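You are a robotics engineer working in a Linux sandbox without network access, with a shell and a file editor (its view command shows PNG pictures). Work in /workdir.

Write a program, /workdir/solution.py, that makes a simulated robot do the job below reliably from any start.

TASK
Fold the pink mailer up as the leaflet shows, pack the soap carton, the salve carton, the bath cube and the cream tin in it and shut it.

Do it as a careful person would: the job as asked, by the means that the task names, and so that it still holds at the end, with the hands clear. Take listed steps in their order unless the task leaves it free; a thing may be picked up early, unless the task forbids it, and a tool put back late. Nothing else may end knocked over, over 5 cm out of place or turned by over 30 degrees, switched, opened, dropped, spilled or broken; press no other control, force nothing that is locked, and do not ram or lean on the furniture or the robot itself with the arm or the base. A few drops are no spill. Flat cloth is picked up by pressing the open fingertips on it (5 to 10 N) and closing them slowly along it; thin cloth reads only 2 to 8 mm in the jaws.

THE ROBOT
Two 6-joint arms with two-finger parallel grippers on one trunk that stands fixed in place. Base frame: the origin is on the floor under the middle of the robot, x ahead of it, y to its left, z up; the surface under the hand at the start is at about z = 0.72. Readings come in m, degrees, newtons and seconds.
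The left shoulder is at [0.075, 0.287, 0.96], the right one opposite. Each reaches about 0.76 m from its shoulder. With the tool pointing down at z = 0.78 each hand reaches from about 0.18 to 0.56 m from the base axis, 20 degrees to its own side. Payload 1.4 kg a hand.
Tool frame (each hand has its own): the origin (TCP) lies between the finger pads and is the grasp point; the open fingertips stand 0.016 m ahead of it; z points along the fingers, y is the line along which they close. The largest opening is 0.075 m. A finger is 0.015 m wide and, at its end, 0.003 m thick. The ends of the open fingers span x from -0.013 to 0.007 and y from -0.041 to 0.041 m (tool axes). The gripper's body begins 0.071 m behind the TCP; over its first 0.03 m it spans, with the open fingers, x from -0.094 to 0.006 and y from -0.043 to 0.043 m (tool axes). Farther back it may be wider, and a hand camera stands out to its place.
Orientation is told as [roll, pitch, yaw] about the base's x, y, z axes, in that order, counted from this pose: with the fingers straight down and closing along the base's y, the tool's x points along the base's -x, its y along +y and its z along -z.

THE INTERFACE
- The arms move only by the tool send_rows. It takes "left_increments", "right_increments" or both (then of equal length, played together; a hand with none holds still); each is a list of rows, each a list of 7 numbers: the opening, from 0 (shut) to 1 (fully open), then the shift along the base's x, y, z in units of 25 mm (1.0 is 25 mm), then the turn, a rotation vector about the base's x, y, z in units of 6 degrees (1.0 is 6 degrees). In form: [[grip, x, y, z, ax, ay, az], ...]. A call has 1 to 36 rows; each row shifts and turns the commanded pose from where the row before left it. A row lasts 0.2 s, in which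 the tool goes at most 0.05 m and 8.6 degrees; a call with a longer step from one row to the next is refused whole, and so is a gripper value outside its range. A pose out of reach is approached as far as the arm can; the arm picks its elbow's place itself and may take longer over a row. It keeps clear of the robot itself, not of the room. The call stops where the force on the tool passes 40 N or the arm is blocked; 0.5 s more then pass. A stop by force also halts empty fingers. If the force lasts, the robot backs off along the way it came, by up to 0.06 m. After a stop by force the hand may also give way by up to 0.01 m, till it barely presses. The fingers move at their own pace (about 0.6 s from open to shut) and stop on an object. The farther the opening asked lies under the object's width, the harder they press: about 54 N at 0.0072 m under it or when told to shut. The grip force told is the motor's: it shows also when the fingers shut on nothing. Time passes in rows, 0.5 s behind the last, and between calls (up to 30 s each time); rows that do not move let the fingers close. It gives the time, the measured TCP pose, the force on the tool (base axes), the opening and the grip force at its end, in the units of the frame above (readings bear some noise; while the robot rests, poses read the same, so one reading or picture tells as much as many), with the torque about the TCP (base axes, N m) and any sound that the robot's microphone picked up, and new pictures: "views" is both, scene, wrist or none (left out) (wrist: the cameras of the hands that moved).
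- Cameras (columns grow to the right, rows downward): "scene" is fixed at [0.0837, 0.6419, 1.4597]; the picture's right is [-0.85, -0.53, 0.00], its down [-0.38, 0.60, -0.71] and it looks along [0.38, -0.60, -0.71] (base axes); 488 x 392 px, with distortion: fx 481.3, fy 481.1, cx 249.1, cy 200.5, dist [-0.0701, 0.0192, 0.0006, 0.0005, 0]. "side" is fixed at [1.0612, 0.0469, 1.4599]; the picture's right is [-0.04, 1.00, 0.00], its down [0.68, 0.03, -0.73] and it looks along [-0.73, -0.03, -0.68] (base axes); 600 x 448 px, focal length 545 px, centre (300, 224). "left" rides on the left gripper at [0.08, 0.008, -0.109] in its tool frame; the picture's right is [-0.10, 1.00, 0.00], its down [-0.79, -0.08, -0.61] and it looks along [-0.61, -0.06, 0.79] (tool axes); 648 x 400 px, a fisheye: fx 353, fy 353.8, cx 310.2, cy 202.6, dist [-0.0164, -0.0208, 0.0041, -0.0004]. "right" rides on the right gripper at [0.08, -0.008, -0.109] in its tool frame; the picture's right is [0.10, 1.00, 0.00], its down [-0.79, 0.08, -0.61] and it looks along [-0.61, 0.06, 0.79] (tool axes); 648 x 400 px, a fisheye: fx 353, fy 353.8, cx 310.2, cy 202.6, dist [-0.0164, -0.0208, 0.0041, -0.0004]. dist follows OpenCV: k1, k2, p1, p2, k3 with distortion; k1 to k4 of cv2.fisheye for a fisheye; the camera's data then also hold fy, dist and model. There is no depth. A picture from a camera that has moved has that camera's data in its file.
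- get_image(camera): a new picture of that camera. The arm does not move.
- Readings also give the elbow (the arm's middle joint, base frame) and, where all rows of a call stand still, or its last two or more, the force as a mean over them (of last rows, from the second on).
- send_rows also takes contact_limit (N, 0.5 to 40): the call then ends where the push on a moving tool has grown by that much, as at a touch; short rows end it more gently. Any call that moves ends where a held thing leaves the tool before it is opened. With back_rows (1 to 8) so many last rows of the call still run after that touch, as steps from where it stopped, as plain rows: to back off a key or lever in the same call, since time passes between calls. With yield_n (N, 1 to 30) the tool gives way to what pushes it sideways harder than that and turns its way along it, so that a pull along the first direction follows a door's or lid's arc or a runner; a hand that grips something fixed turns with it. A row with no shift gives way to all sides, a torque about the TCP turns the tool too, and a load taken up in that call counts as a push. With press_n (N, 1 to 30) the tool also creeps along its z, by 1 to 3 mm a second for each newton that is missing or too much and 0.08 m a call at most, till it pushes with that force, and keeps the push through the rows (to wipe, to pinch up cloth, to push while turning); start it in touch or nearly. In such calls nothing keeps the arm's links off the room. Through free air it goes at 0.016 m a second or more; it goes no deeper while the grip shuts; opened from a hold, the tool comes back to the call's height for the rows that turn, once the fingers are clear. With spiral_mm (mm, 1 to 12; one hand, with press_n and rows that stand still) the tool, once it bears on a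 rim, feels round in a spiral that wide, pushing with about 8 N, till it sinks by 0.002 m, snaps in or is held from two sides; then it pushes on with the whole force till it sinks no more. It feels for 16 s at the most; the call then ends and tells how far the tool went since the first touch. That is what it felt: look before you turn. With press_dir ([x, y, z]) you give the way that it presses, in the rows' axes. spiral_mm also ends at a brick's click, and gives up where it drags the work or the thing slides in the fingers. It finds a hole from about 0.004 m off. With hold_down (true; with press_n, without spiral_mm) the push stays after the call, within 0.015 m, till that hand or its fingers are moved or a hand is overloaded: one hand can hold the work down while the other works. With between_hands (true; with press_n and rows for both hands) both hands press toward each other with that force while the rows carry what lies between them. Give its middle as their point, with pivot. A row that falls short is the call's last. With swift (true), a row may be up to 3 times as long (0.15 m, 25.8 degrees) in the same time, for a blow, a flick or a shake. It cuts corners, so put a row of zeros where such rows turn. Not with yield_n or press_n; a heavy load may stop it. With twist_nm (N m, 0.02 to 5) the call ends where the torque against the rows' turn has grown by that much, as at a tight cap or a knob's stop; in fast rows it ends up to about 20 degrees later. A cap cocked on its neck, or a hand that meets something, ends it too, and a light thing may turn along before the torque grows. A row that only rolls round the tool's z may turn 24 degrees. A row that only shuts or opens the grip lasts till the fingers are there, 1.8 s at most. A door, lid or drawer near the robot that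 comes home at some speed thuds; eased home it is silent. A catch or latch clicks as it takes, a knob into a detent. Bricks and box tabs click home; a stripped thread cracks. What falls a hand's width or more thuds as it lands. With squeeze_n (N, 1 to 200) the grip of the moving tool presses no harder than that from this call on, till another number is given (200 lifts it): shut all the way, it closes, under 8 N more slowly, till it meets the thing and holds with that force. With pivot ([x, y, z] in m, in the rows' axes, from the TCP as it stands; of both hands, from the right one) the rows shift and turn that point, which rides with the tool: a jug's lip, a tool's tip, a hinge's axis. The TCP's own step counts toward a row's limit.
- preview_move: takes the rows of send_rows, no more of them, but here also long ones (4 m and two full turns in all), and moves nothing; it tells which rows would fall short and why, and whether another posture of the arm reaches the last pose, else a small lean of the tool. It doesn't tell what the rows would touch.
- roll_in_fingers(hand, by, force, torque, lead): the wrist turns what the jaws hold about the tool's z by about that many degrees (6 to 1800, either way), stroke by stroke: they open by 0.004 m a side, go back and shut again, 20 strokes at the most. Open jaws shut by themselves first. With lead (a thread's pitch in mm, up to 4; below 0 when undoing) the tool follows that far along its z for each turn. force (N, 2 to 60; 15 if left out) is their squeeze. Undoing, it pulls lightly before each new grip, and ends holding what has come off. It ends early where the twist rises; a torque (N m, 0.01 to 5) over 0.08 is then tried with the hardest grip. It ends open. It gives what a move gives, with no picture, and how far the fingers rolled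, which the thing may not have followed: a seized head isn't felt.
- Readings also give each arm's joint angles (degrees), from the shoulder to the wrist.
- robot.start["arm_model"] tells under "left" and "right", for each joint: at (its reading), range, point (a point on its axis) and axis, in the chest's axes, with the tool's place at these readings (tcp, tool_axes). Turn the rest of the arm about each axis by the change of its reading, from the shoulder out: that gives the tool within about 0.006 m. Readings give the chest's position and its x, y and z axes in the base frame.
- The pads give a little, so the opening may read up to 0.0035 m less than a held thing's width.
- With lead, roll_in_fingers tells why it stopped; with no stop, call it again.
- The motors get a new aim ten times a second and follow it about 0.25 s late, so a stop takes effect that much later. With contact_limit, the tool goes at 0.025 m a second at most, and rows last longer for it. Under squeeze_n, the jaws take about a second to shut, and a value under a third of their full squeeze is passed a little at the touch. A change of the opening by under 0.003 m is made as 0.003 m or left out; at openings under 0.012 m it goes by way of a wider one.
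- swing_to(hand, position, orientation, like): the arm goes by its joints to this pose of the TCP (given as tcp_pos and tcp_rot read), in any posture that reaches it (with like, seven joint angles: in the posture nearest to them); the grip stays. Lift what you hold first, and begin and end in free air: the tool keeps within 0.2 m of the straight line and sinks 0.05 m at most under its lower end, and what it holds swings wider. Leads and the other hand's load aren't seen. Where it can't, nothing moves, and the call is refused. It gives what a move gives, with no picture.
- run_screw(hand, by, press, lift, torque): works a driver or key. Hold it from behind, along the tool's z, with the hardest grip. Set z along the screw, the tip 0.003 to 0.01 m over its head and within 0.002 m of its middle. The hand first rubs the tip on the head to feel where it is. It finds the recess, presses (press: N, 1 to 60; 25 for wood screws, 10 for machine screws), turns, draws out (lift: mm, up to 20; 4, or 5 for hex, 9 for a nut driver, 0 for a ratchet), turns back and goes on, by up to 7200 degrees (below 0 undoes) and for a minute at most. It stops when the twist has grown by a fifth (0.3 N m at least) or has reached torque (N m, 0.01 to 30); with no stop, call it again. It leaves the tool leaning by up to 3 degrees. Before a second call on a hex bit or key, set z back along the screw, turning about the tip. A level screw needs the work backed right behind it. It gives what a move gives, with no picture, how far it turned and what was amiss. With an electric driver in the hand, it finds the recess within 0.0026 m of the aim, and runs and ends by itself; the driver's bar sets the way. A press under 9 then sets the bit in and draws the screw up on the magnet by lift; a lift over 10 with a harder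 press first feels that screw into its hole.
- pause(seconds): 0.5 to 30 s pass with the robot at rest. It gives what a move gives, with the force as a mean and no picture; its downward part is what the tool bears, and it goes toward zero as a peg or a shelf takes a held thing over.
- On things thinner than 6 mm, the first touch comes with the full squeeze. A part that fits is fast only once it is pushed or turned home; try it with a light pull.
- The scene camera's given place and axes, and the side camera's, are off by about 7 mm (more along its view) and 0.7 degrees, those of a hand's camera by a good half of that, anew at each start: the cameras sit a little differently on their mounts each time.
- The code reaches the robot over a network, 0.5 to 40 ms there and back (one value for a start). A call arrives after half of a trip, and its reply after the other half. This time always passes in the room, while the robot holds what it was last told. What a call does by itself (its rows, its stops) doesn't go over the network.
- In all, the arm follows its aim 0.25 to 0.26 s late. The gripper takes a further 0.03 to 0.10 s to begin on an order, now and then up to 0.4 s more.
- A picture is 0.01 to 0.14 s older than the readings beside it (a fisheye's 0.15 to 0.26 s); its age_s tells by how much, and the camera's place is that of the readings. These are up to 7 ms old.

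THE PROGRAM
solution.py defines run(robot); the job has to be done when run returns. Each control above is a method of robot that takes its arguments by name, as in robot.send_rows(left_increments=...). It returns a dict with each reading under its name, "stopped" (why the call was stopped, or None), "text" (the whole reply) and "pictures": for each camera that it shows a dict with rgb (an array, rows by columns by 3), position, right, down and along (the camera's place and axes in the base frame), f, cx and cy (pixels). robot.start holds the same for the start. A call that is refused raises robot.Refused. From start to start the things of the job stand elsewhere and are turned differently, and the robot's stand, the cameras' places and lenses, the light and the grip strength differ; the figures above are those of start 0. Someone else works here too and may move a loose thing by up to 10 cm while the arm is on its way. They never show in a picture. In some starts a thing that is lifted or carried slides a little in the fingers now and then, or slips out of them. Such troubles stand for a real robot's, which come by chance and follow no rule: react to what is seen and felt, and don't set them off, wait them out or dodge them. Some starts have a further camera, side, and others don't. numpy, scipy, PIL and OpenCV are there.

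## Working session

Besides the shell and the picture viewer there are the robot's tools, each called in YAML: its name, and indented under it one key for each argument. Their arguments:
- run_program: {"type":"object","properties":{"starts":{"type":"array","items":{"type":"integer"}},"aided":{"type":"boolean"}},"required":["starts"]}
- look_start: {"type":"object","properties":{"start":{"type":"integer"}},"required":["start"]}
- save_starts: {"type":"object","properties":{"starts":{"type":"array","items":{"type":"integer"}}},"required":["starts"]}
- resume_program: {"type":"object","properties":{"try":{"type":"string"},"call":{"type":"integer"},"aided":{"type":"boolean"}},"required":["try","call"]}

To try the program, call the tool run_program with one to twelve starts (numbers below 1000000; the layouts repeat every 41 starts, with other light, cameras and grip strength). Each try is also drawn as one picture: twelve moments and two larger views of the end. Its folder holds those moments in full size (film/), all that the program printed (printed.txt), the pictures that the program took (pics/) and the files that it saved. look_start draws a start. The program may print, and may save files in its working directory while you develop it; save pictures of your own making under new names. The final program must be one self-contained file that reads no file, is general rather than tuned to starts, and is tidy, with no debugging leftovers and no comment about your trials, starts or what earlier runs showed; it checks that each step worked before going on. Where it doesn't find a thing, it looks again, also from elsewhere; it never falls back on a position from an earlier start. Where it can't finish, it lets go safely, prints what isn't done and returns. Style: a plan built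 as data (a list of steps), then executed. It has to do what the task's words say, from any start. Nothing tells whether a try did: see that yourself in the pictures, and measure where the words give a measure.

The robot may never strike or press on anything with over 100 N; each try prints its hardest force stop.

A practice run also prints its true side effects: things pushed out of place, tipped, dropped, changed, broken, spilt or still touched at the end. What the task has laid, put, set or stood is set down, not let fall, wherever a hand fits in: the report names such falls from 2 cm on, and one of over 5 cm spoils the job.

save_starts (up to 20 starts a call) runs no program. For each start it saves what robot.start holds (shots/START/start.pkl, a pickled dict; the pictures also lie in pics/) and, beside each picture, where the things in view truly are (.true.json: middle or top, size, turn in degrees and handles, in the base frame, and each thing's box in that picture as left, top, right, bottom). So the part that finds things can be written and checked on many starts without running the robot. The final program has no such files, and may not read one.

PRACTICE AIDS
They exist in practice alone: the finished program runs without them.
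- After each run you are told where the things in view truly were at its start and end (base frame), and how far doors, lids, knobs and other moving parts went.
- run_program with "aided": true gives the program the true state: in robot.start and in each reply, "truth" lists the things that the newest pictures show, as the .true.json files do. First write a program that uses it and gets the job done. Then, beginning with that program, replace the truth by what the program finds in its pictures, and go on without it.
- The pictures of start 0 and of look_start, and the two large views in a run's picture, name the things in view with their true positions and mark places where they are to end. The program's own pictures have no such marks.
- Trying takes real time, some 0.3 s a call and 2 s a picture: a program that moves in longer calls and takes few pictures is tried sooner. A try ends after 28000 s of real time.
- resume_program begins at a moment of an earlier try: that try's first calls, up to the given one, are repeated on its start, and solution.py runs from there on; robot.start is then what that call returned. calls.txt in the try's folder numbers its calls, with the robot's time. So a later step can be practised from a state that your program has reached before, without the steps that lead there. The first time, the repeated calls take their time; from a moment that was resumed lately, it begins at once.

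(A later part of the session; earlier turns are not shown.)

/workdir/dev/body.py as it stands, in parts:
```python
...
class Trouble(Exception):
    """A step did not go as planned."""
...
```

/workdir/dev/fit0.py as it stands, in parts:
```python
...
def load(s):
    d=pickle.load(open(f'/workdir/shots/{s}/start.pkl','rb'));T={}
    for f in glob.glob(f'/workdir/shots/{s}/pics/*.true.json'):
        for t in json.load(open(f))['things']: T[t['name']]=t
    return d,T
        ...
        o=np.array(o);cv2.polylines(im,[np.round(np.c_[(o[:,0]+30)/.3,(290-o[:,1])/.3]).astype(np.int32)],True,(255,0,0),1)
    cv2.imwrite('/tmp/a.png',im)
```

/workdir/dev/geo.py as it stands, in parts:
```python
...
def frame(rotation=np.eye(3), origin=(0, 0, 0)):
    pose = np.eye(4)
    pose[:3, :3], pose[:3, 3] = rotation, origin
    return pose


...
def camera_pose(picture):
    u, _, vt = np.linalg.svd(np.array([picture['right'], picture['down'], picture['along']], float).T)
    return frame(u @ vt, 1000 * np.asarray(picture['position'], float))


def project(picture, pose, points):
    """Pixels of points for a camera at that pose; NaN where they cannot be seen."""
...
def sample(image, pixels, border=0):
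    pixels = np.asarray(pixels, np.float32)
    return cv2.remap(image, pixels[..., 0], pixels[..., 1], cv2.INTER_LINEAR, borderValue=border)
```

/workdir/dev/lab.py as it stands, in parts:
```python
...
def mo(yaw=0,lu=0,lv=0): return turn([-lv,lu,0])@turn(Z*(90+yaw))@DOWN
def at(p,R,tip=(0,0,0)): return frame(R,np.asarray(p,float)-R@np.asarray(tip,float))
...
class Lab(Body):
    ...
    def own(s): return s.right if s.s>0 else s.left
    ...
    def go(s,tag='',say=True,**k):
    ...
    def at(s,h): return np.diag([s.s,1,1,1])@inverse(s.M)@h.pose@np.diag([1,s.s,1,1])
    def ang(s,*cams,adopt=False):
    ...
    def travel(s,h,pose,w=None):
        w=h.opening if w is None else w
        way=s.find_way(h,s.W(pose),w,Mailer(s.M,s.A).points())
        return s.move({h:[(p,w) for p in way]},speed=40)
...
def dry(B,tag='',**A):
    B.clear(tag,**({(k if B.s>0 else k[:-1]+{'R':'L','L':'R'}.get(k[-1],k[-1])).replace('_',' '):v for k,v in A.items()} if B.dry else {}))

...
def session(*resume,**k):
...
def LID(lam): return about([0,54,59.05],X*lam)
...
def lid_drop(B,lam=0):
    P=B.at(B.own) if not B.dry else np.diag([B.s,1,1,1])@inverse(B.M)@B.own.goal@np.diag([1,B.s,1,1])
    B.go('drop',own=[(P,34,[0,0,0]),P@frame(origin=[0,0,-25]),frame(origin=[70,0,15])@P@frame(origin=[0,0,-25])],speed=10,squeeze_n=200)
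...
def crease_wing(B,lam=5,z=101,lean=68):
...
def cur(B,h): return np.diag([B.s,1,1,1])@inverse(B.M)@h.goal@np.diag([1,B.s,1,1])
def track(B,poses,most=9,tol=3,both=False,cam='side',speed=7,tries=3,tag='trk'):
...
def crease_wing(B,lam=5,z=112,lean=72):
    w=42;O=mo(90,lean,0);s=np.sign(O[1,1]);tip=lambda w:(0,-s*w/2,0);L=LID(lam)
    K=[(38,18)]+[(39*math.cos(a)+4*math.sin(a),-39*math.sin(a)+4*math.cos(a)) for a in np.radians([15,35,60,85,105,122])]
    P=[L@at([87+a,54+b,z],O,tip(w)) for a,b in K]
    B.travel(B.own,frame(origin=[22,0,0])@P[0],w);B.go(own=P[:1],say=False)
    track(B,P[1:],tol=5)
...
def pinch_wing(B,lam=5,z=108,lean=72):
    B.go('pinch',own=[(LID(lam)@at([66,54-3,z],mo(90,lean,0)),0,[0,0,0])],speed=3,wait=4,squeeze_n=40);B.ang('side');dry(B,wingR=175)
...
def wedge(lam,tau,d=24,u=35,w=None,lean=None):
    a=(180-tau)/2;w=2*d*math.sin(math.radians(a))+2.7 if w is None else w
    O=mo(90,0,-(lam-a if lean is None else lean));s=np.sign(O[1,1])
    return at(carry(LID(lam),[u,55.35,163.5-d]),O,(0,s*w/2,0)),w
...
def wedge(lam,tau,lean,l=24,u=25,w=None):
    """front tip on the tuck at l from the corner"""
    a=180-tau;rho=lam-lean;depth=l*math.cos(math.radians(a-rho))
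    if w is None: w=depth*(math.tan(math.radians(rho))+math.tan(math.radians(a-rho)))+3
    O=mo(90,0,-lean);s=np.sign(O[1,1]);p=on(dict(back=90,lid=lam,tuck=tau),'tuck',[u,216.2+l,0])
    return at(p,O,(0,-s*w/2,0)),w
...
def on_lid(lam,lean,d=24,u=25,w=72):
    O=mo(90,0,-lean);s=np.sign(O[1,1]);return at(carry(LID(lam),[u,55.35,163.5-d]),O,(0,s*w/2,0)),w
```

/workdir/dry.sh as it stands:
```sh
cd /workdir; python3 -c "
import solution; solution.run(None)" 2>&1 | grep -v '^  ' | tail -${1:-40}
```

```bash
cd /workdir; cat >> dev/lab.py <<'E'
def wing_off(B,lam=5,z=108,lean=72):
    O=mo(90,lean,0);L=LID(lam)
    B.go('off',own=[(L@at([72,54-10,z],O),28,[0,0,0]),(L@at([88,54-12,z],O),36),L@at([130,54-12,z],O)],speed=5,squeeze_n=200);dry(B,wingR=97);B.ang('side')
def tuck_in(B,lam=15,u=35):
    w=44;O=mo(90,0,-5);s=np.sign(O[1,1]);tip=lambda w:(0,-s*w/2,0);L=LID(lam)
    K=[(40,15)]+[(r*math.cos(a)+3*math.sin(a),-r*math.sin(a)+3*math.cos(a)) for r,a in zip((41,41,41,39,35),np.radians([15,35,60,85,105]))]
    P=[L@at([u,54+b,163.5+a],mo(90,0,lam-10),tip(w)) for a,b in K]
    B.travel(B.own,frame(origin=[0,0,22])@P[0],w);B.go(own=P[:1],say=False)
    track(B,P[1:],tol=5,cam=None);B.ang('side');dry(B,tuck=105)
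    B.go('wedge',own=[(*wedge(lam,118,10,28,u),[0,0,-5])],speed=4,wait=1);B.ang('side');dry(B,tuck=118)
def carry_lid(B,u=35):
    for k,F in (((28,120,16,28,u),[0,-1,-5]),((45,122,25,28,u),[0,0,-4]),((60,122,33,28,u),[0,0,-3]),((70,122,40,28,u),[0,0,-3])):
        B.go(str(k),own=[(*wedge(*k),F)],speed=6);B.ang('side');dry(B,k[0],lid=k[0],tuck=k[1])
E
cat > solution.py <<'E'
import sys; sys.path.insert(0,'/workdir/dev')
from lab import *
@session(76,230)
def run(B):
    B.s=1;crease_wing(B,0);pinch_wing(B,0);B.ang('side',adopt=True)
    B.s=-1;lid_drop(B);B.ang('side',adopt=True);crease_wing(B,0);pinch_wing(B,0)
    if not B.dry and B.own.width<3.5: raise Trouble('missed')
    B.s=1;wing_off(B,0)
    B.s=-1;B.go('tip',own=[LID(17)@at([66,54-3,108],mo(90,72,0))],speed=5);dry(B,lid=15);B.ang('side',adopt=True)
    B.s=1;tuck_in(B)
    B.s=-1;wing_off(B,15);B.go(own=[frame(origin=[50,0,20])@cur(B,B.own)],say=False)
    B.s=1;carry_lid(B)
E
./dry.sh
```

```text
 l m25 z47 bar61 lid:-1 tuck:9 wingL:0 | r m17 z54 bar61 lid:2 tuck:10 wingR:2 | hands 132 lead [7, 7]
 l m25 z47 bar61 lid:-1 tuck:9 wingL:0 | r m17 z50 bar61 lid:-1 tuck:10 wingR:-1 | hands 128 lead [7, 5]
 l m21 z54 bar61 lid:2 tuck:10 wingL:2 | r m17 z50 bar61 lid:-1 tuck:10 wingR:-1 | hands 132 lead [5, 5]
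 l m21 z50 bar61 lid:-1 tuck:10 wingL:-1 | r m17 z50 bar61 lid:-1 tuck:10 wingR:-1 | hands 128 lead [5, 5]
 l m21 z50 bar61 lid:-1 tuck:10 wingL:-1 | r m16 z50 bar61  | hands 192 lead [5, 5]
 l m26 z51 bar61 lid:-1 tuck:10 wingL:-1 | r m16 z50 bar61  | hands 193 lead [4, 5]
TROUBLE 230 the right hand cannot reach [454. -34. 228.]
```

```bash
cd /workdir; sed -i 's/mo(90,0,lam-10),tip(w)) for a,b in K/mo(90,0,-2+(40-a)\/8),tip(w)) for a,b in K/' dev/lab.py; ./dry.sh 8
```

```text
 l m26 z51 bar61 lid:-1 tuck:10 wingL:-1 | r m16 z50 bar61  | hands 193 lead [4, 5]
 l m26 z51 bar61 lid:-1 tuck:6 wingL:-1 | r m31 z168 bar61 lid:6 tuck:2 | hands 43 lead [4, 5]
 l m26 z51 bar61 lid:-1 tuck:4 wingL:-1 | r m30 z165 bar61 lid:-1 tuck:0 | hands 42 lead [4, 22]
 l m19 z48 bar61  | r m30 z165 bar61 lid:-1 tuck:0 | hands 105 lead [7, 22]
28 l m16 z68 bar61  | r m42 z150 bar61 lid:-1 tuck:1 | hands 142 lead [7, 22]
45 l m16 z68 bar61  | r m59 z126 bar61 lid:-1 tuck:1 | hands 137 lead [7, 15]
60 l m16 z68 bar61  | r m60 z100 bar61 lid:-1 tuck:1 | hands 133 lead [7, 21]
70 l m16 z68 bar61  | r m53 z82 bar61 front:12 lid:-1 tuck:1 | hands 132 lead [7, 21]
```

resume_program:
  try: "076_start37"
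  call: 230
  aided: true

```text
start 37: the program ran to its end; ended at 586 s after 63 calls; force stops 0; side effects: parcel lid is still touched; parcel flap is still touched; picture: runs/084_start37/film.png
truly, at the start (base frame, m): pink mailer middle [0.366, -0.018, 0.721], turned -85.0 degrees; soap carton middle [0.311, 0.261, 0.73], turned -88.0 degrees; pink mailer inside top [0.37, -0.017, 0.723], turned -85.0 degrees; salve carton middle [0.319, -0.34, 0.73], turned -75.0 degrees; bath cube middle [0.396, 0.298, 0.731], turned -88.0 degrees; cream tin middle [0.391, -0.326, 0.729], turned -92.0 degrees; pink mailer left outer wall middle [0.354, 0.109, 0.721], turned to -0.0 degrees (shut 90.0, open 0.0); pink mailer left wall top middle [0.351, 0.141, 0.721], turned to 0.0 degrees (shut 90.0, open 0.0); pink mailer left front ear middle [0.274, 0.092, 0.721], turned to -0.0 degrees (shut 90.0, open 0.0); pink mailer right inner wall middle [0.384, -0.209, 0.721], turned to 0.0 degrees (shut 90.0, open 0.0); pink mailer right wall top middle [0.381, -0.177, 0.721], turned to 0.0 degrees (shut 90.0, open 0.0); pink mailer left inner wall middle [0.348, 0.173, 0.721], turned to 0.0 degrees (shut 90.0, open 0.0); pink mailer right front ear middle [0.296, -0.144, 0.721], turned to -0.0 degrees (shut 90.0, open 0.0); pink mailer right outer wall middle [0.378, -0.145, 0.721], turned to -0.0 degrees (shut 90.0, open 0.0); pink mailer left back ear middle [0.436, 0.108, 0.721], turned to 0.0 degrees (shut 90.0, open 0.0); pink mailer front wall middle [0.284, -0.026, 0.721], turned to 0.0 degrees (shut 90.0, open 0.0)
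truly, at the end (base frame, m): pink mailer middle [0.417, -0.009, 0.721], turned -84.0 degrees; soap carton middle [0.41, 0.035, 0.733], turned 7.0 degrees; pink mailer inside top [0.421, -0.008, 0.723], turned -84.0 degrees; salve carton middle [0.319, -0.34, 0.73], turned -75.0 degrees; bath cube middle [0.396, 0.298, 0.731], turned -88.0 degrees; cream tin middle [0.391, -0.326, 0.729], turned -92.0 degrees; pink mailer tuck flap middle [0.358, -0.015, 0.777], turned to 81.4 degrees (shut 90.0, open 0.0); pink mailer front wall middle [0.363, -0.015, 0.75], turned to 89.5 degrees (shut 90.0, open 0.0); pink mailer lid middle [0.418, -0.009, 0.79], turned to 76.7 degrees (shut 90.0, open 0.0); pink mailer right lid wing middle [0.422, -0.091, 0.77], turned to 103.3 degrees (shut 90.0, open 0.0); pink mailer right front ear middle [0.397, -0.107, 0.749], turned to 89.5 degrees (shut 90.0, open 0.0); pink mailer right wall top middle [0.427, -0.103, 0.779], turned to 91.8 degrees (shut 90.0, open 0.0); pink mailer right inner wall middle [0.427, -0.099, 0.751], turned to 87.5 degrees (shut 90.0, open 0.0); pink mailer right outer wall middle [0.427, -0.107, 0.751], turned to 89.5 degrees (shut 90.0, open 0.0); pink mailer left wall top middle [0.406, 0.086, 0.78], turned to 87.5 degrees (shut 90.0, open 0.0); pink mailer back wall middle [0.47, -0.003, 0.751], turned to 91.3 degrees (shut 90.0, open 0.0)
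truly, parts that move: pink mailer left outer wall turns from 90 (shut) to 0 (open) degrees: -0 at the start, -0 to 89.5 on the way, 89.5 at the end; pink mailer left wall top turns from 90 (shut) to 0 (open) degrees: 0 at the start, 0 to 87.5 on the way, 87.5 at the end; pink mailer left front ear turns from 90 (shut) to 0 (open) degrees: -0 at the start, -0 to -0 on the way, -0 at the end; pink mailer right inner wall turns from 90 (shut) to 0 (open) degrees: 0 at the start, 0 to 87.5 on the way, 87.5 at the end; pink mailer right wall top turns from 90 (shut) to 0 (open) degrees: 0 at the start, 0 to 91.9 on the way, 91.8 at the end; pink mailer left inner wall turns from 90 (shut) to 0 (open) degrees: 0 at the start, 0 to 91.8 on the way, 91.8 at the end; pink mailer right front ear turns from 90 (shut) to 0 (open) degrees: -0 at the start, -0 to 89.5 on the way, 89.5 at the end; pink mailer right outer wall turns from 90 (shut) to 0 (open) degrees: -0 at the start, -0 to 89.5 on the way, 89.5 at the end
k 4 [-2.  -0.4 -0.2] F[-2.9  1.  -0.8]
242 trk 5 [-3.3 -1.1  0. ] F[-2.5  1.1 -0.3]
243 pinch r [ 65.7  49.3 110.8] off [-0.3 -1.7  2.8] w 5.6
    244 at [ 4.7 -4.3] 0 z0.722 t1 {'wingR': 172.0}
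    245 at [ 4.7 -4.3] 0 z0.722 t1 {}
246 drop l [161.5  53.5 112.5] off [-0.1 -1.2 -2.5] w 34.1
    247 at [-1.6  5.1] -2 z0.722 t0 {}
250 trk 0 [-0.2  4.4  0.6] F[0. 0. 0.]
251 trk 1 [4.3 7.4 0.7] F[ 0.5 -0.9  0.3]
252 trk 1 [ 2.7  2.2 -0.1] F[-0.6 -2.   0.1]
253 trk 2 [-1.3 -5.4 -1.5] F[-1.6 -2.2 -0. ]
254 trk 2 [-1.8 -5.1 -1.3] F[-1.5 -1.5  0.4]
255 trk 2 [-1.5 -4.6 -0.9] F[-0.9 -1.2  0.8]
256 trk 3 [0.3 0.1 2.6] F[-0.7 -0.7  1.1]
257 trk 4 [-2.5 -3.6  2. ] F[-1.8 -0.   0.4]
258 trk 5 [-1.4 -2.3  0.8] F[-1.7  0.8  0.1]
259 pinch l [ 66.3  50.1 109.4] off [ 0.3 -0.9  1.4] w 4.9
    260 at [-2.   0.1] 1 z0.722 t0 {'wingL': 172.0}
261 off r [131.6  41.4 107.4] off [ 1.6 -0.6 -0.6] w 36.0
    262 at [2.1 1.9] 2 z0.721 t0 {'wingR': 103.5}
263 tip l [ 64.1  35.8 108.9] off [-1.9 -1.   3.9] w 4.8
    264 at [3.1 3.9] 3 z0.723 t1 {'lid': 14.4}
267 trk 0 [0.5 8.  5.7] F[0. 0. 0.]
268 trk 0 [0.2 6.1 4.3] F[-0.3 -0.4 -0.8]
269 trk 0 [0.5 4.7 3.9] F[-0.5 -0.9 -1.4]
270 trk 1 [-0.2  6.2  7.5] F[-0.8 -1.1 -2.1]
271 trk 1 [0.2 5.6 6.5] F[-0.8 -1.  -3.6]
272 trk 1 [-0.2  4.9  5.5] F[-0.8 -1.  -4.8]
273 trk 2 [-2.5 14.3 11. ] F[-0.7 -1.1 -5.8]
274 trk 2 [-2.1 12.  10.2] F[-0.5 -2.1 -7.4]
275 trk 2 [-1.5 10.4  9.3] F[-0.2 -2.7 -8.6]
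276 trk 3 [-2.8  1.6  1.9] F[-0.  -2.7 -8.6]
277 trk 4 [ -0.3 -15.7 -11.5] F[ 0.1 -2.3 -8.7]
278 trk 4 [  0.  -13.8 -11.3] F[ 0.2 -0.1 -6.8]
279 trk 4 [  1.1  -8.2 -10.3] F[ 0.4  1.8 -4.7]
    280 at [-0.1 -1. ] 0 z0.721 t0 {'tuck': 106.2, 'lid': 16.8, 'back': 91.3}
281 wedge r [ 35.7  12.6 139.6] off [ 0.7 -6.6 -4.7] w 30.2
    282 at [-0.1 -1. ] 0 z0.721 t0 {'tuck': 115.9}
283 off l [129.4  29.9 102.9] off [-0.6  0.2 -0.3] w 34.5
    284 at [-0.1 -1. ] 0 z0.721 t0 {'wingL': 108.9}
286 (28, 120, 16, 28, 35) r [ 34.1  -2.7 132. ] off [-0.9 -5.1 -0.1] w 27.6
    287 at [-0.1 -1. ] 0 z0.721 t0 {'lid': 27.6, 'wingL': 104.6}
288 (45, 122, 25, 28, 35) r [ 35.7 -18.8 117.1] off [ 0.7 -4.1  5.1] w 27.0
    289 at [-0.1 -1. ] 0 z0.721 t0 {'tuck': 112.7, 'lid': 42.6}
290 (60, 122, 33, 28, 35) r [ 36.5 -28.3  92.3] off [ 1.5 -3.9  1. ] w 30.9
    291 at [ 0.9 10. ] 1 z0.721 t0 {'tuck': 92.0, 'lid': 62.0}
292 (70, 122, 40, 28, 35) r [ 36.6 -33.9  70.8] off [ 1.6 -5.8 -6.1] w 30.7
    293 at [ 1.1 13. ] 1 z0.721 t0 {'tuck': 81.4, 'lid': 76.7}
real 204 sim 585.5
```

```bash
cd /workdir; cat >> dev/lab.py <<'E'
def backstop(B):
    O=mo(0,-48,5);B.travel(B.oth,at([-25,85,45],O),0);B.go('stop',oth=[at([-10,70,32],O),at([-8,62,32],O)],speed=6);dry(B)
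def carry_lid(B,u=20):
    for k,F in (((45,122,25,30,u),[0,1.5,-4.5]),((58,122,30,30,u),[0,3,-3.5]),((64,122,33,30,u),[0,3.5,-3]),((70,122,36,30,u),[0,3.5,-3])):
        B.go(str(k),own=[(*wedge(*k),F)],speed=5);B.ang('side');dry(B,k[0],lid=k[0],tuck=k[1])
def press_lid(B,u=20):
    for k,F in (((72,25,26,u,50),[0,0,-3]),((76,15,24,u),[0,0,-4]),((84,12,24,u),[0,0,-5]),((90,10,24,u),[0,0,-12]),((90,10,24,u),[0,0,0]),((60,10,24,u),[0,0,0])):
        B.go(str(k)+str(F),own=[(*on_lid(*k),F)],speed=4,wait=1);B.ang('side');dry(B,k[0],lid=k[0],tuck=95)
E
cat > solution.py <<'E'
import sys; sys.path.insert(0,'/workdir/dev')
from lab import *
@session(84,287)
def run(B):
    B.s=1;backstop(B);carry_lid(B,30);press_lid(B,30)
    if not B.dry:
        B.robot.pause(seconds=30);B.ang('side');print(B.A)
E
./dry.sh
```

```text
 l m43 z21 bar61 back:1 lid:3 back earL:4 outerL:3 topL:8 innerL:4 wingL:10 | r m43 z150 bar61 lid:4 tuck:-1 | hands 58 lead [5, 22]
45 l m43 z21 bar61 back:1 lid:3 back earL:4 outerL:3 topL:8 innerL:4 wingL:10 | r m60 z124 bar61 lid:3 tuck:-1 | hands 59 lead [5, 9]
58 l m43 z21 bar61 back:1 lid:3 back earL:4 outerL:3 topL:8 innerL:4 wingL:10 | r m63 z102 bar61 lid:3 tuck:-1 | hands 52 lead [5, 9]
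64 l m43 z21 bar61 back:1 lid:3 back earL:4 outerL:3 topL:8 innerL:4 wingL:10 | r m59 z92 bar61 lid:2 tuck:-1 | hands 49 lead [5, 8]
70 l m43 z21 bar61 back:1 lid:3 back earL:4 outerL:3 topL:8 innerL:4 wingL:10 | r m56 z81 bar61 front:11 lid:3 tuck:-1 | hands 47 lead [5, 7]
72 l m43 z21 bar61 back:1 lid:3 back earL:4 outerL:3 topL:8 innerL:4 wingL:10 | r m62 z83 bar61 front:10 lid:2 tuck:11 | hands 46 lead [5, 16]
76 l m43 z21 bar61 back:1 lid:3 back earL:4 outerL:3 topL:8 innerL:4 wingL:10 | r m57 z83 bar61 lid:2 | hands 43 lead [5, 17]
84 l m43 z21 bar61 back:1 lid:3 back earL:4 outerL:3 topL:8 innerL:4 wingL:10 | r m56 z77 bar61 lid:2 | hands 38 lead [5, 19]
90 l m43 z21 bar61 back:1 lid:3 back earL:4 outerL:3 topL:8 innerL:4 wingL:10 | r m55 z71 bar61 lid:2 | hands 37 lead [5, 39]
90 l m43 z21 bar61 back:1 lid:3 back earL:4 outerL:3 topL:8 innerL:4 wingL:10 | r m55 z71 bar61 lid:2 | hands 37 lead [5, 4]
60 l m43 z21 bar61 back:1 lid:3 back earL:4 outerL:3 topL:8 innerL:4 wingL:10 | r m46 z111 bar61 lid:2 | hands 52 lead [5, 6]
```

resume_program:
  try: "084_start37"
  call: 287
  aided: true

```text
start 37: the program ran to its end; ended at 637 s after 24 calls; force stops 0; side effects: none; picture: runs/085_start37/film.png
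truly, at the start (base frame, m): pink mailer middle [0.366, -0.018, 0.721], turned -85.0 degrees; soap carton middle [0.311, 0.261, 0.73], turned -88.0 degrees; pink mailer inside top [0.37, -0.017, 0.723], turned -85.0 degrees; salve carton middle [0.319, -0.34, 0.73], turned -75.0 degrees; bath cube middle [0.396, 0.298, 0.731], turned -88.0 degrees; cream tin middle [0.391, -0.326, 0.729], turned -92.0 degrees; pink mailer left outer wall middle [0.354, 0.109, 0.721], turned to -0.0 degrees (shut 90.0, open 0.0); pink mailer left wall top middle [0.351, 0.141, 0.721], turned to 0.0 degrees (shut 90.0, open 0.0); pink mailer left front ear middle [0.274, 0.092, 0.721], turned to -0.0 degrees (shut 90.0, open 0.0); pink mailer right inner wall middle [0.384, -0.209, 0.721], turned to 0.0 degrees (shut 90.0, open 0.0); pink mailer right wall top middle [0.381, -0.177, 0.721], turned to 0.0 degrees (shut 90.0, open 0.0); pink mailer left inner wall middle [0.348, 0.173, 0.721], turned to 0.0 degrees (shut 90.0, open 0.0); pink mailer right front ear middle [0.296, -0.144, 0.721], turned to -0.0 degrees (shut 90.0, open 0.0); pink mailer right outer wall middle [0.378, -0.145, 0.721], turned to -0.0 degrees (shut 90.0, open 0.0); pink mailer left back ear middle [0.436, 0.108, 0.721], turned to 0.0 degrees (shut 90.0, open 0.0); pink mailer front wall middle [0.284, -0.026, 0.721], turned to 0.0 degrees (shut 90.0, open 0.0)
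truly, at the end (base frame, m): pink mailer middle [0.398, -0.008, 0.721], turned -86.0 degrees; soap carton middle [0.396, 0.039, 0.733], turned 4.0 degrees; pink mailer inside top [0.402, -0.008, 0.723], turned -86.0 degrees; salve carton middle [0.319, -0.34, 0.73], turned -75.0 degrees; bath cube middle [0.396, 0.298, 0.731], turned -88.0 degrees; cream tin middle [0.391, -0.326, 0.729], turned -92.0 degrees; pink mailer back wall middle [0.451, -0.004, 0.751], turned to 91.2 degrees (shut 90.0, open 0.0); pink mailer lid middle [0.398, -0.008, 0.777], turned to 91.3 degrees (shut 90.0, open 0.0); pink mailer front wall middle [0.344, -0.012, 0.75], turned to 89.2 degrees (shut 90.0, open 0.0); pink mailer tuck flap middle [0.347, -0.012, 0.749], turned to 88.2 degrees (shut 90.0, open 0.0); pink mailer left lid wing middle [0.393, 0.074, 0.757], turned to 103.2 degrees (shut 90.0, open 0.0); pink mailer right wall top middle [0.405, -0.103, 0.779], turned to 91.8 degrees (shut 90.0, open 0.0); pink mailer left inner wall middle [0.391, 0.083, 0.751], turned to 91.8 degrees (shut 90.0, open 0.0); pink mailer right lid wing middle [0.405, -0.09, 0.756], turned to 103.2 degrees (shut 90.0, open 0.0); pink mailer left wall top middle [0.391, 0.087, 0.78], turned to 87.5 degrees (shut 90.0, open 0.0); pink mailer left outer wall middle [0.391, 0.09, 0.751], turned to 89.5 degrees (shut 90.0, open 0.0)
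truly, parts that move: pink mailer left outer wall turns from 90 (shut) to 0 (open) degrees: -0 at the start, -0 to 89.5 on the way, 89.5 at the end; pink mailer left wall top turns from 90 (shut) to 0 (open) degrees: 0 at the start, 0 to 87.5 on the way, 87.5 at the end; pink mailer left front ear turns from 90 (shut) to 0 (open) degrees: -0 at the start, -0 to -0 on the way, -0 at the end; pink mailer right inner wall turns from 90 (shut) to 0 (open) degrees: 0 at the start, 0 to 87.5 on the way, 87.5 at the end; pink mailer right wall top turns from 90 (shut) to 0 (open) degrees: 0 at the start, 0 to 91.9 on the way, 91.8 at the end; pink mailer left inner wall turns from 90 (shut) to 0 (open) degrees: 0 at the start, 0 to 91.8 on the way, 91.8 at the end; pink mailer right front ear turns from 90 (shut) to 0 (open) degrees: -0 at the start, -0 to -0 on the way, -0 at the end; pink mailer right outer wall turns from 90 (shut) to 0 (open) degrees: -0 at the start, -0 to 89.5 on the way, 89.5 at the end
289 stop l [-7.9 59.9 30.9] off [ 0.1 -2.1 -1.1] w 0.0
290 (45, 122, 25, 30, 30) r [ 34.  -16.9 114.4] off [ 4.  -2.6  4. ] w 28.3
    291 at [0.1 1. ] 0 z0.721 t0 {'lid': 43.0}
292 (58, 122, 30, 30, 30) r [ 32.5 -18.   98.8] off [2.5 4.1 6.5] w 30.9
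    293 at [-2.6  5.2] 2 z0.721 t0 {'lid': 53.4}
294 (64, 122, 33, 30, 30) r [ 32.2 -19.3  91.1] off [2.2 5.1 7.3] w 32.5
    295 at [-3.5  6.3] 2 z0.721 t0 {'lid': 58.3}
296 (70, 122, 36, 30, 30) r [ 32.2 -21.4  81.4] off [2.2 4.3 6.3] w 31.9
    297 at [-3.3  8.3] 3 z0.721 t0 {'lid': 65.9}
298 (72, 25, 26, 30, 50)[0, 0, -3] r [ 28.5 -36.9  77.4] off [-1.5  5.9  3.4] w 49.7
    299 at [-3.8  2.3] 2 z0.721 t0 {'tuck': 103.9}
300 (76, 15, 24, 30)[0, 0, -4] r [ 28.4 -51.3  72.4] off [-1.6  7.2  1.9] w 72.5
    301 at [-3.2 -1.7] 1 z0.721 t0 {'lid': 70.6}
302 (84, 12, 24, 30)[0, 0, -5] r [ 28.4 -58.2  58.5] off [-1.6  2.8 -2.8] w 72.5
    303 at [-2.3 -2.8] 0 z0.721 t0 {'tuck': 95.0, 'lid': 84.1}
304 (90, 10, 24, 30)[0, 0, -12] r [ 29.  -62.8  50.3] off [-1.  -0.9 -3.8] w 72.5
    305 at [-1.5 -5.9] -1 z0.721 t0 {'tuck': 88.3, 'lid': 91.3}
306 (90, 10, 24, 30)[0, 0, 0] r [ 32.7 -63.3  52.6] off [ 2.7 -1.4 -1.5] w 72.4
    307 at [-1.5 -5.9] -1 z0.721 t0 {}
308 (60, 10, 24, 30)[0, 0, 0] r [ 30.  -50.6  96.2] off [-0.  -0.2  2. ] w 72.4
    309 at [-1.5 -5.9] -1 z0.721 t0 {}
    310 at [-1.5 -5.9] -1 z0.721 t0 {}
{'outerR': 89.5, 'outerL': 89.5, 'topR': 91.8, 'topL': 87.5, 'innerR': 87.5, 'innerL': 91.8, 'front earL': 89.5, 'back earR': 89.5, 'front earR': 89.5, 'back earL': 89.5, 'wingL': 103.2, 'back': 91.2, 'front': 89.2, 'wingR': 103.2, 'lid': 91.3, 'tuck': 88.2}
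real 83 sim 606.2
```

View /workdir/runs/085_start37/film.png

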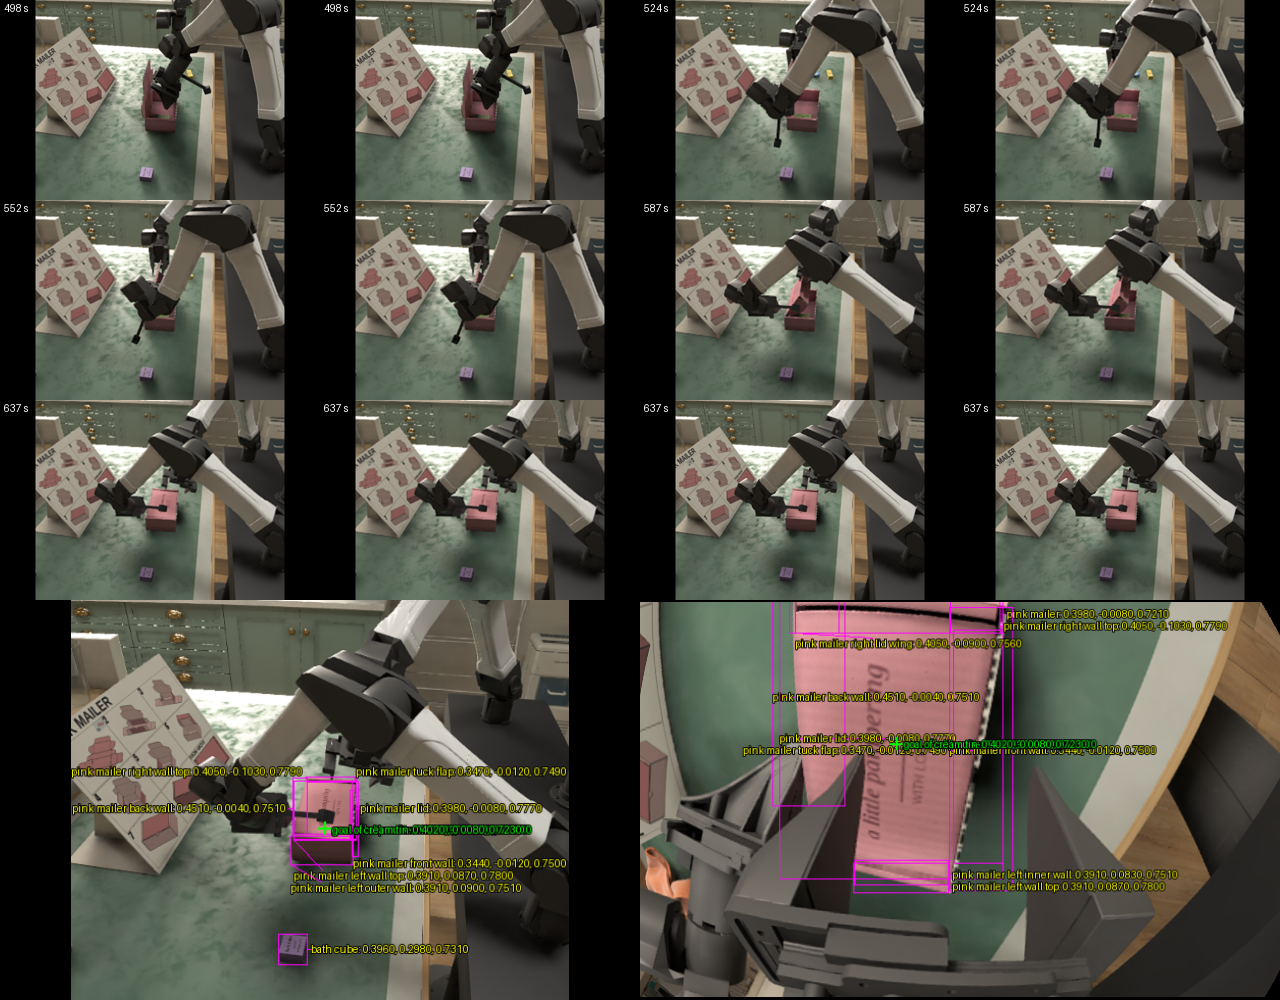

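```bash
cd /workdir; ls runs | tail -3; ls shots/37 shots/37/pics; ls runs/004_start37; cat runs/004_start37/solution.py; cat dev/rig.py | head -70
```

```text
083_start37
084_start37
085_start37
shots/37:
pics
start.pkl

shots/37/pics:
000_left.json
000_left.png
000_left.true.json
000_right.json
000_right.png
000_right.true.json
000_scene.json
000_scene.png
000_scene.true.json
000_side.json
000_side.png
000_side.true.json
calls.txt
film
film.png
fits.pkl
log.pkl
pics
printed.txt
solution.py
import sys; sys.path.insert(0,'/workdir/dev')
from rig import *
def run(robot):
    R=Rig(robot);rng=np.random.default_rng(1);M=R.M()
    for h,o,sg in (('left','right',1),('right','left',-1)):
        R.move(**{o:[frame(ori(),[280,-sg*330,980])]})
        k=0
        while k<22:
            T=frame(ori(rng.uniform(-110,60)*sg,rng.uniform(-30,25),rng.uniform(-30,30)),M[:3,3]+[rng.uniform(-120,120),sg*rng.uniform(-60,160),rng.uniform(50,170)])
            if min(R.arm[h].margin(blend(R.cmd[h],T,t)) for t in np.linspace(.1,1,10))<3: continue
            C=T@inverse(tool_pose(robot.start,h))@camera_pose(robot.start['pictures'][h])
            q=project(robot.start['pictures'][h],C,carry(M,RIM))
            vis=(q[:,0]>0)&(q[:,0]<648)&(q[:,1]>0)&(q[:,1]<250)
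            if vis.mean()<.6 or np.ptp(RIM[vis,0])<330: continue
            R.move(**{h:[T]},views='wrist',hold=1);k+=1
            R.log[-1]['cmd']=T
    R.save()
# development harness
from kin import *
from model import *
import pickle,time
np.set_printoptions(precision=1,suppress=True,linewidth=160)
H=('left','right')
def ori(yaw=0,pitch=0,roll=0):
    """yaw about z, then pitch (tips ahead for >0) about own y, roll about own x"""
    return turn(Z*yaw)@turn(-Y*pitch)@turn(X*roll)@DOWN
class Rig:
    def __init__(s,robot,state=None):
        s.robot=robot;s.r=robot.start;s.log=[s.r];s.truth={}
        am=state['am'] if state else s.r['arm_model']
        s.am=am
        s.arm={h:Arm(am[h],np.array([0,0,.96])) for h in H}
        s.cmd={h:tool_pose(s.r,h) for h in H}
        s.grip={h:min(1,s.r[h+'_grip_width']/.075) for h in H}
        s.n=0;s.note(s.r)
    def note(s,r):
        for t in r.get('truth',[]) or []: s.truth[t['name']]=t
    def pose(s,h): return tool_pose(s.r,h)
    def q(s,h): return np.array(s.r[h+'_joint angles'])[s.arm[h].moving]
    def move(s,speed=30,rate=7,views='none',hold=0,**k):
        paths={h:k.pop(h) for h in H if h in k}
        n=max(len(p) for p in paths.values());rows={h:[] for h in paths}
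        for i in range(n):
            seg={}
            for h,p in paths.items():
                w=p[min(i,len(p)-1)]
                T,g=w if isinstance(w,tuple) else (w,s.grip[h])
                if T is None: T=s.cmd[h]
                seg[h]=(T[:3,3]-s.cmd[h][:3,3],turn_of(T[:3,:3]@s.cmd[h][:3,:3].T),s.grip[h],g);s.cmd[h]=T.copy();s.grip[h]=g
            m=int(max(max(np.linalg.norm(d)/speed,np.linalg.norm(w)/rate) for d,w,_,_ in seg.values()))+1
            for h,(d,w,g0,g) in seg.items():
                rows[h]+=[[float(g0+(g-g0)*(j+1)/m),*map(float,d/m/25),*map(float,w/m/6)] for j in range(m)]
        for h in rows: rows[h]+=[[s.grip[h],0,0,0,0,0,0]]*hold
        N=len(next(iter(rows.values())))
        for a in range(0,N,36):
            r=s.robot.send_rows(**{h+'_increments':rows[h][a:a+36] for h in rows},views=views if a+36>=N else 'none',**k)
            s.r=r;s.log.append(r);s.note(r);s.n+=1
            if a+36>=N: r['cmds']={h:s.cmd[h].copy() for h in H}
            bad=[x for x in r if 'reach' in x or 'short' in x]
            if r['stopped'] or bad:
                print('  !!',s.n,r['stopped'],[(x,r[x]) for x in bad])
                for h in rows: s.cmd[h]=s.pose(h)
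                break
        return r
    def look(s,c):
        r=s.robot.get_image(camera=c);s.note(r);s.n+=1
        s.log.append(dict(s.r,pictures=r['pictures'],truth=r.get('truth')));return r['pictures'][c]
    def save(s): pickle.dump(s.log,open('log.pkl','wb'))
    def M(s):
        m=s.truth['pink mailer'];return frame(turn(Z*m['yaw']),[m['centre'][0]*1000,m['centre'][1]*1000,720])
class Cal(Rig):
    """moves in true coordinates of the mailer's frame"""
    def __init__(s,robot,start='37',M=None):
        am=pickle.load(open(f'/workdir/shots/{start}/start.pkl','rb'))['arm_model']
        Rig.__init__(s,robot,dict(am=am));c=pickle.load(open('/workdir/dev/cal.pkl','rb'));s.p={h:c[start,h] for h in H}
        if M is None and 'pink mailer' not in s.truth: s.look('side')
        s.W=s.M() if M is None else M
    def base(s,h):
        B=frame(origin=s.arm[h].points[0]);return B@nudge(s.p[h][12:18])@inverse(B)
    def true(s,h,T=None):
        A=s.arm[h];T=s.pose(h) if T is None else T
        return inverse(s.W)@s.base(h)@A.chain(A.joints(T)+s.p[h][:6]*[0,1,1,1,1,1])[0]
    def read(s,h,T):
        A=s.arm[h];T=inverse(s.base(h))@s.W@T
        if A.margin(A.joints(T))<0: raise Exception(f'unreachable {h} {T[:3,3]} {A.joints(T)}')
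        return A.chain(A.joints(T)-s.p[h][:6]*[0,1,1,1,1,1])[0]
    def go(s,tag='',**k):
```

```bash
cd /workdir/dev; cat > /tmp/t.py <<'E'
from fit0 import *
ims=[]
for s in range(40):
    d,T=load(s);Xs,Ys=np.meshgrid(np.arange(900,100,-5.),np.arange(650,-650,-5.),indexing='ij');G=np.stack([Xs,Ys,0*Xs+720],-1)
    im=np.zeros(Xs.shape+(3,),np.uint8)
    for c in ('scene','side'):
        if c in d['pictures']:
            p=d['pictures'][c];r=sample(p['rgb'],project(p,camera_pose(p),G));m=r.max(-1)>0;im[m]=r[m]
    im=im[...,::-1].copy();P=lambda x,y:(int((650-y)/5),int((900-x)/5))
    cv2.drawMarker(im,P(400,0),(0,0,255),0,8)
    for y in (287,-287): cv2.circle(im,P(75,y),96,(255,255,0),1)
    cv2.putText(im,str(s)+('' if 'side' in d['pictures'] else ' ns'),(2,14),0,.5,(0,255,255),1);ims.append(im)
cv2.imwrite('/tmp/a.png',np.vstack([np.hstack(ims[i:i+7]+[im*0]*(7-len(ims[i:i+7]))) for i in range(0,40,7)]))
E
python3 - < /tmp/t.py
```

```text
(no output)
```

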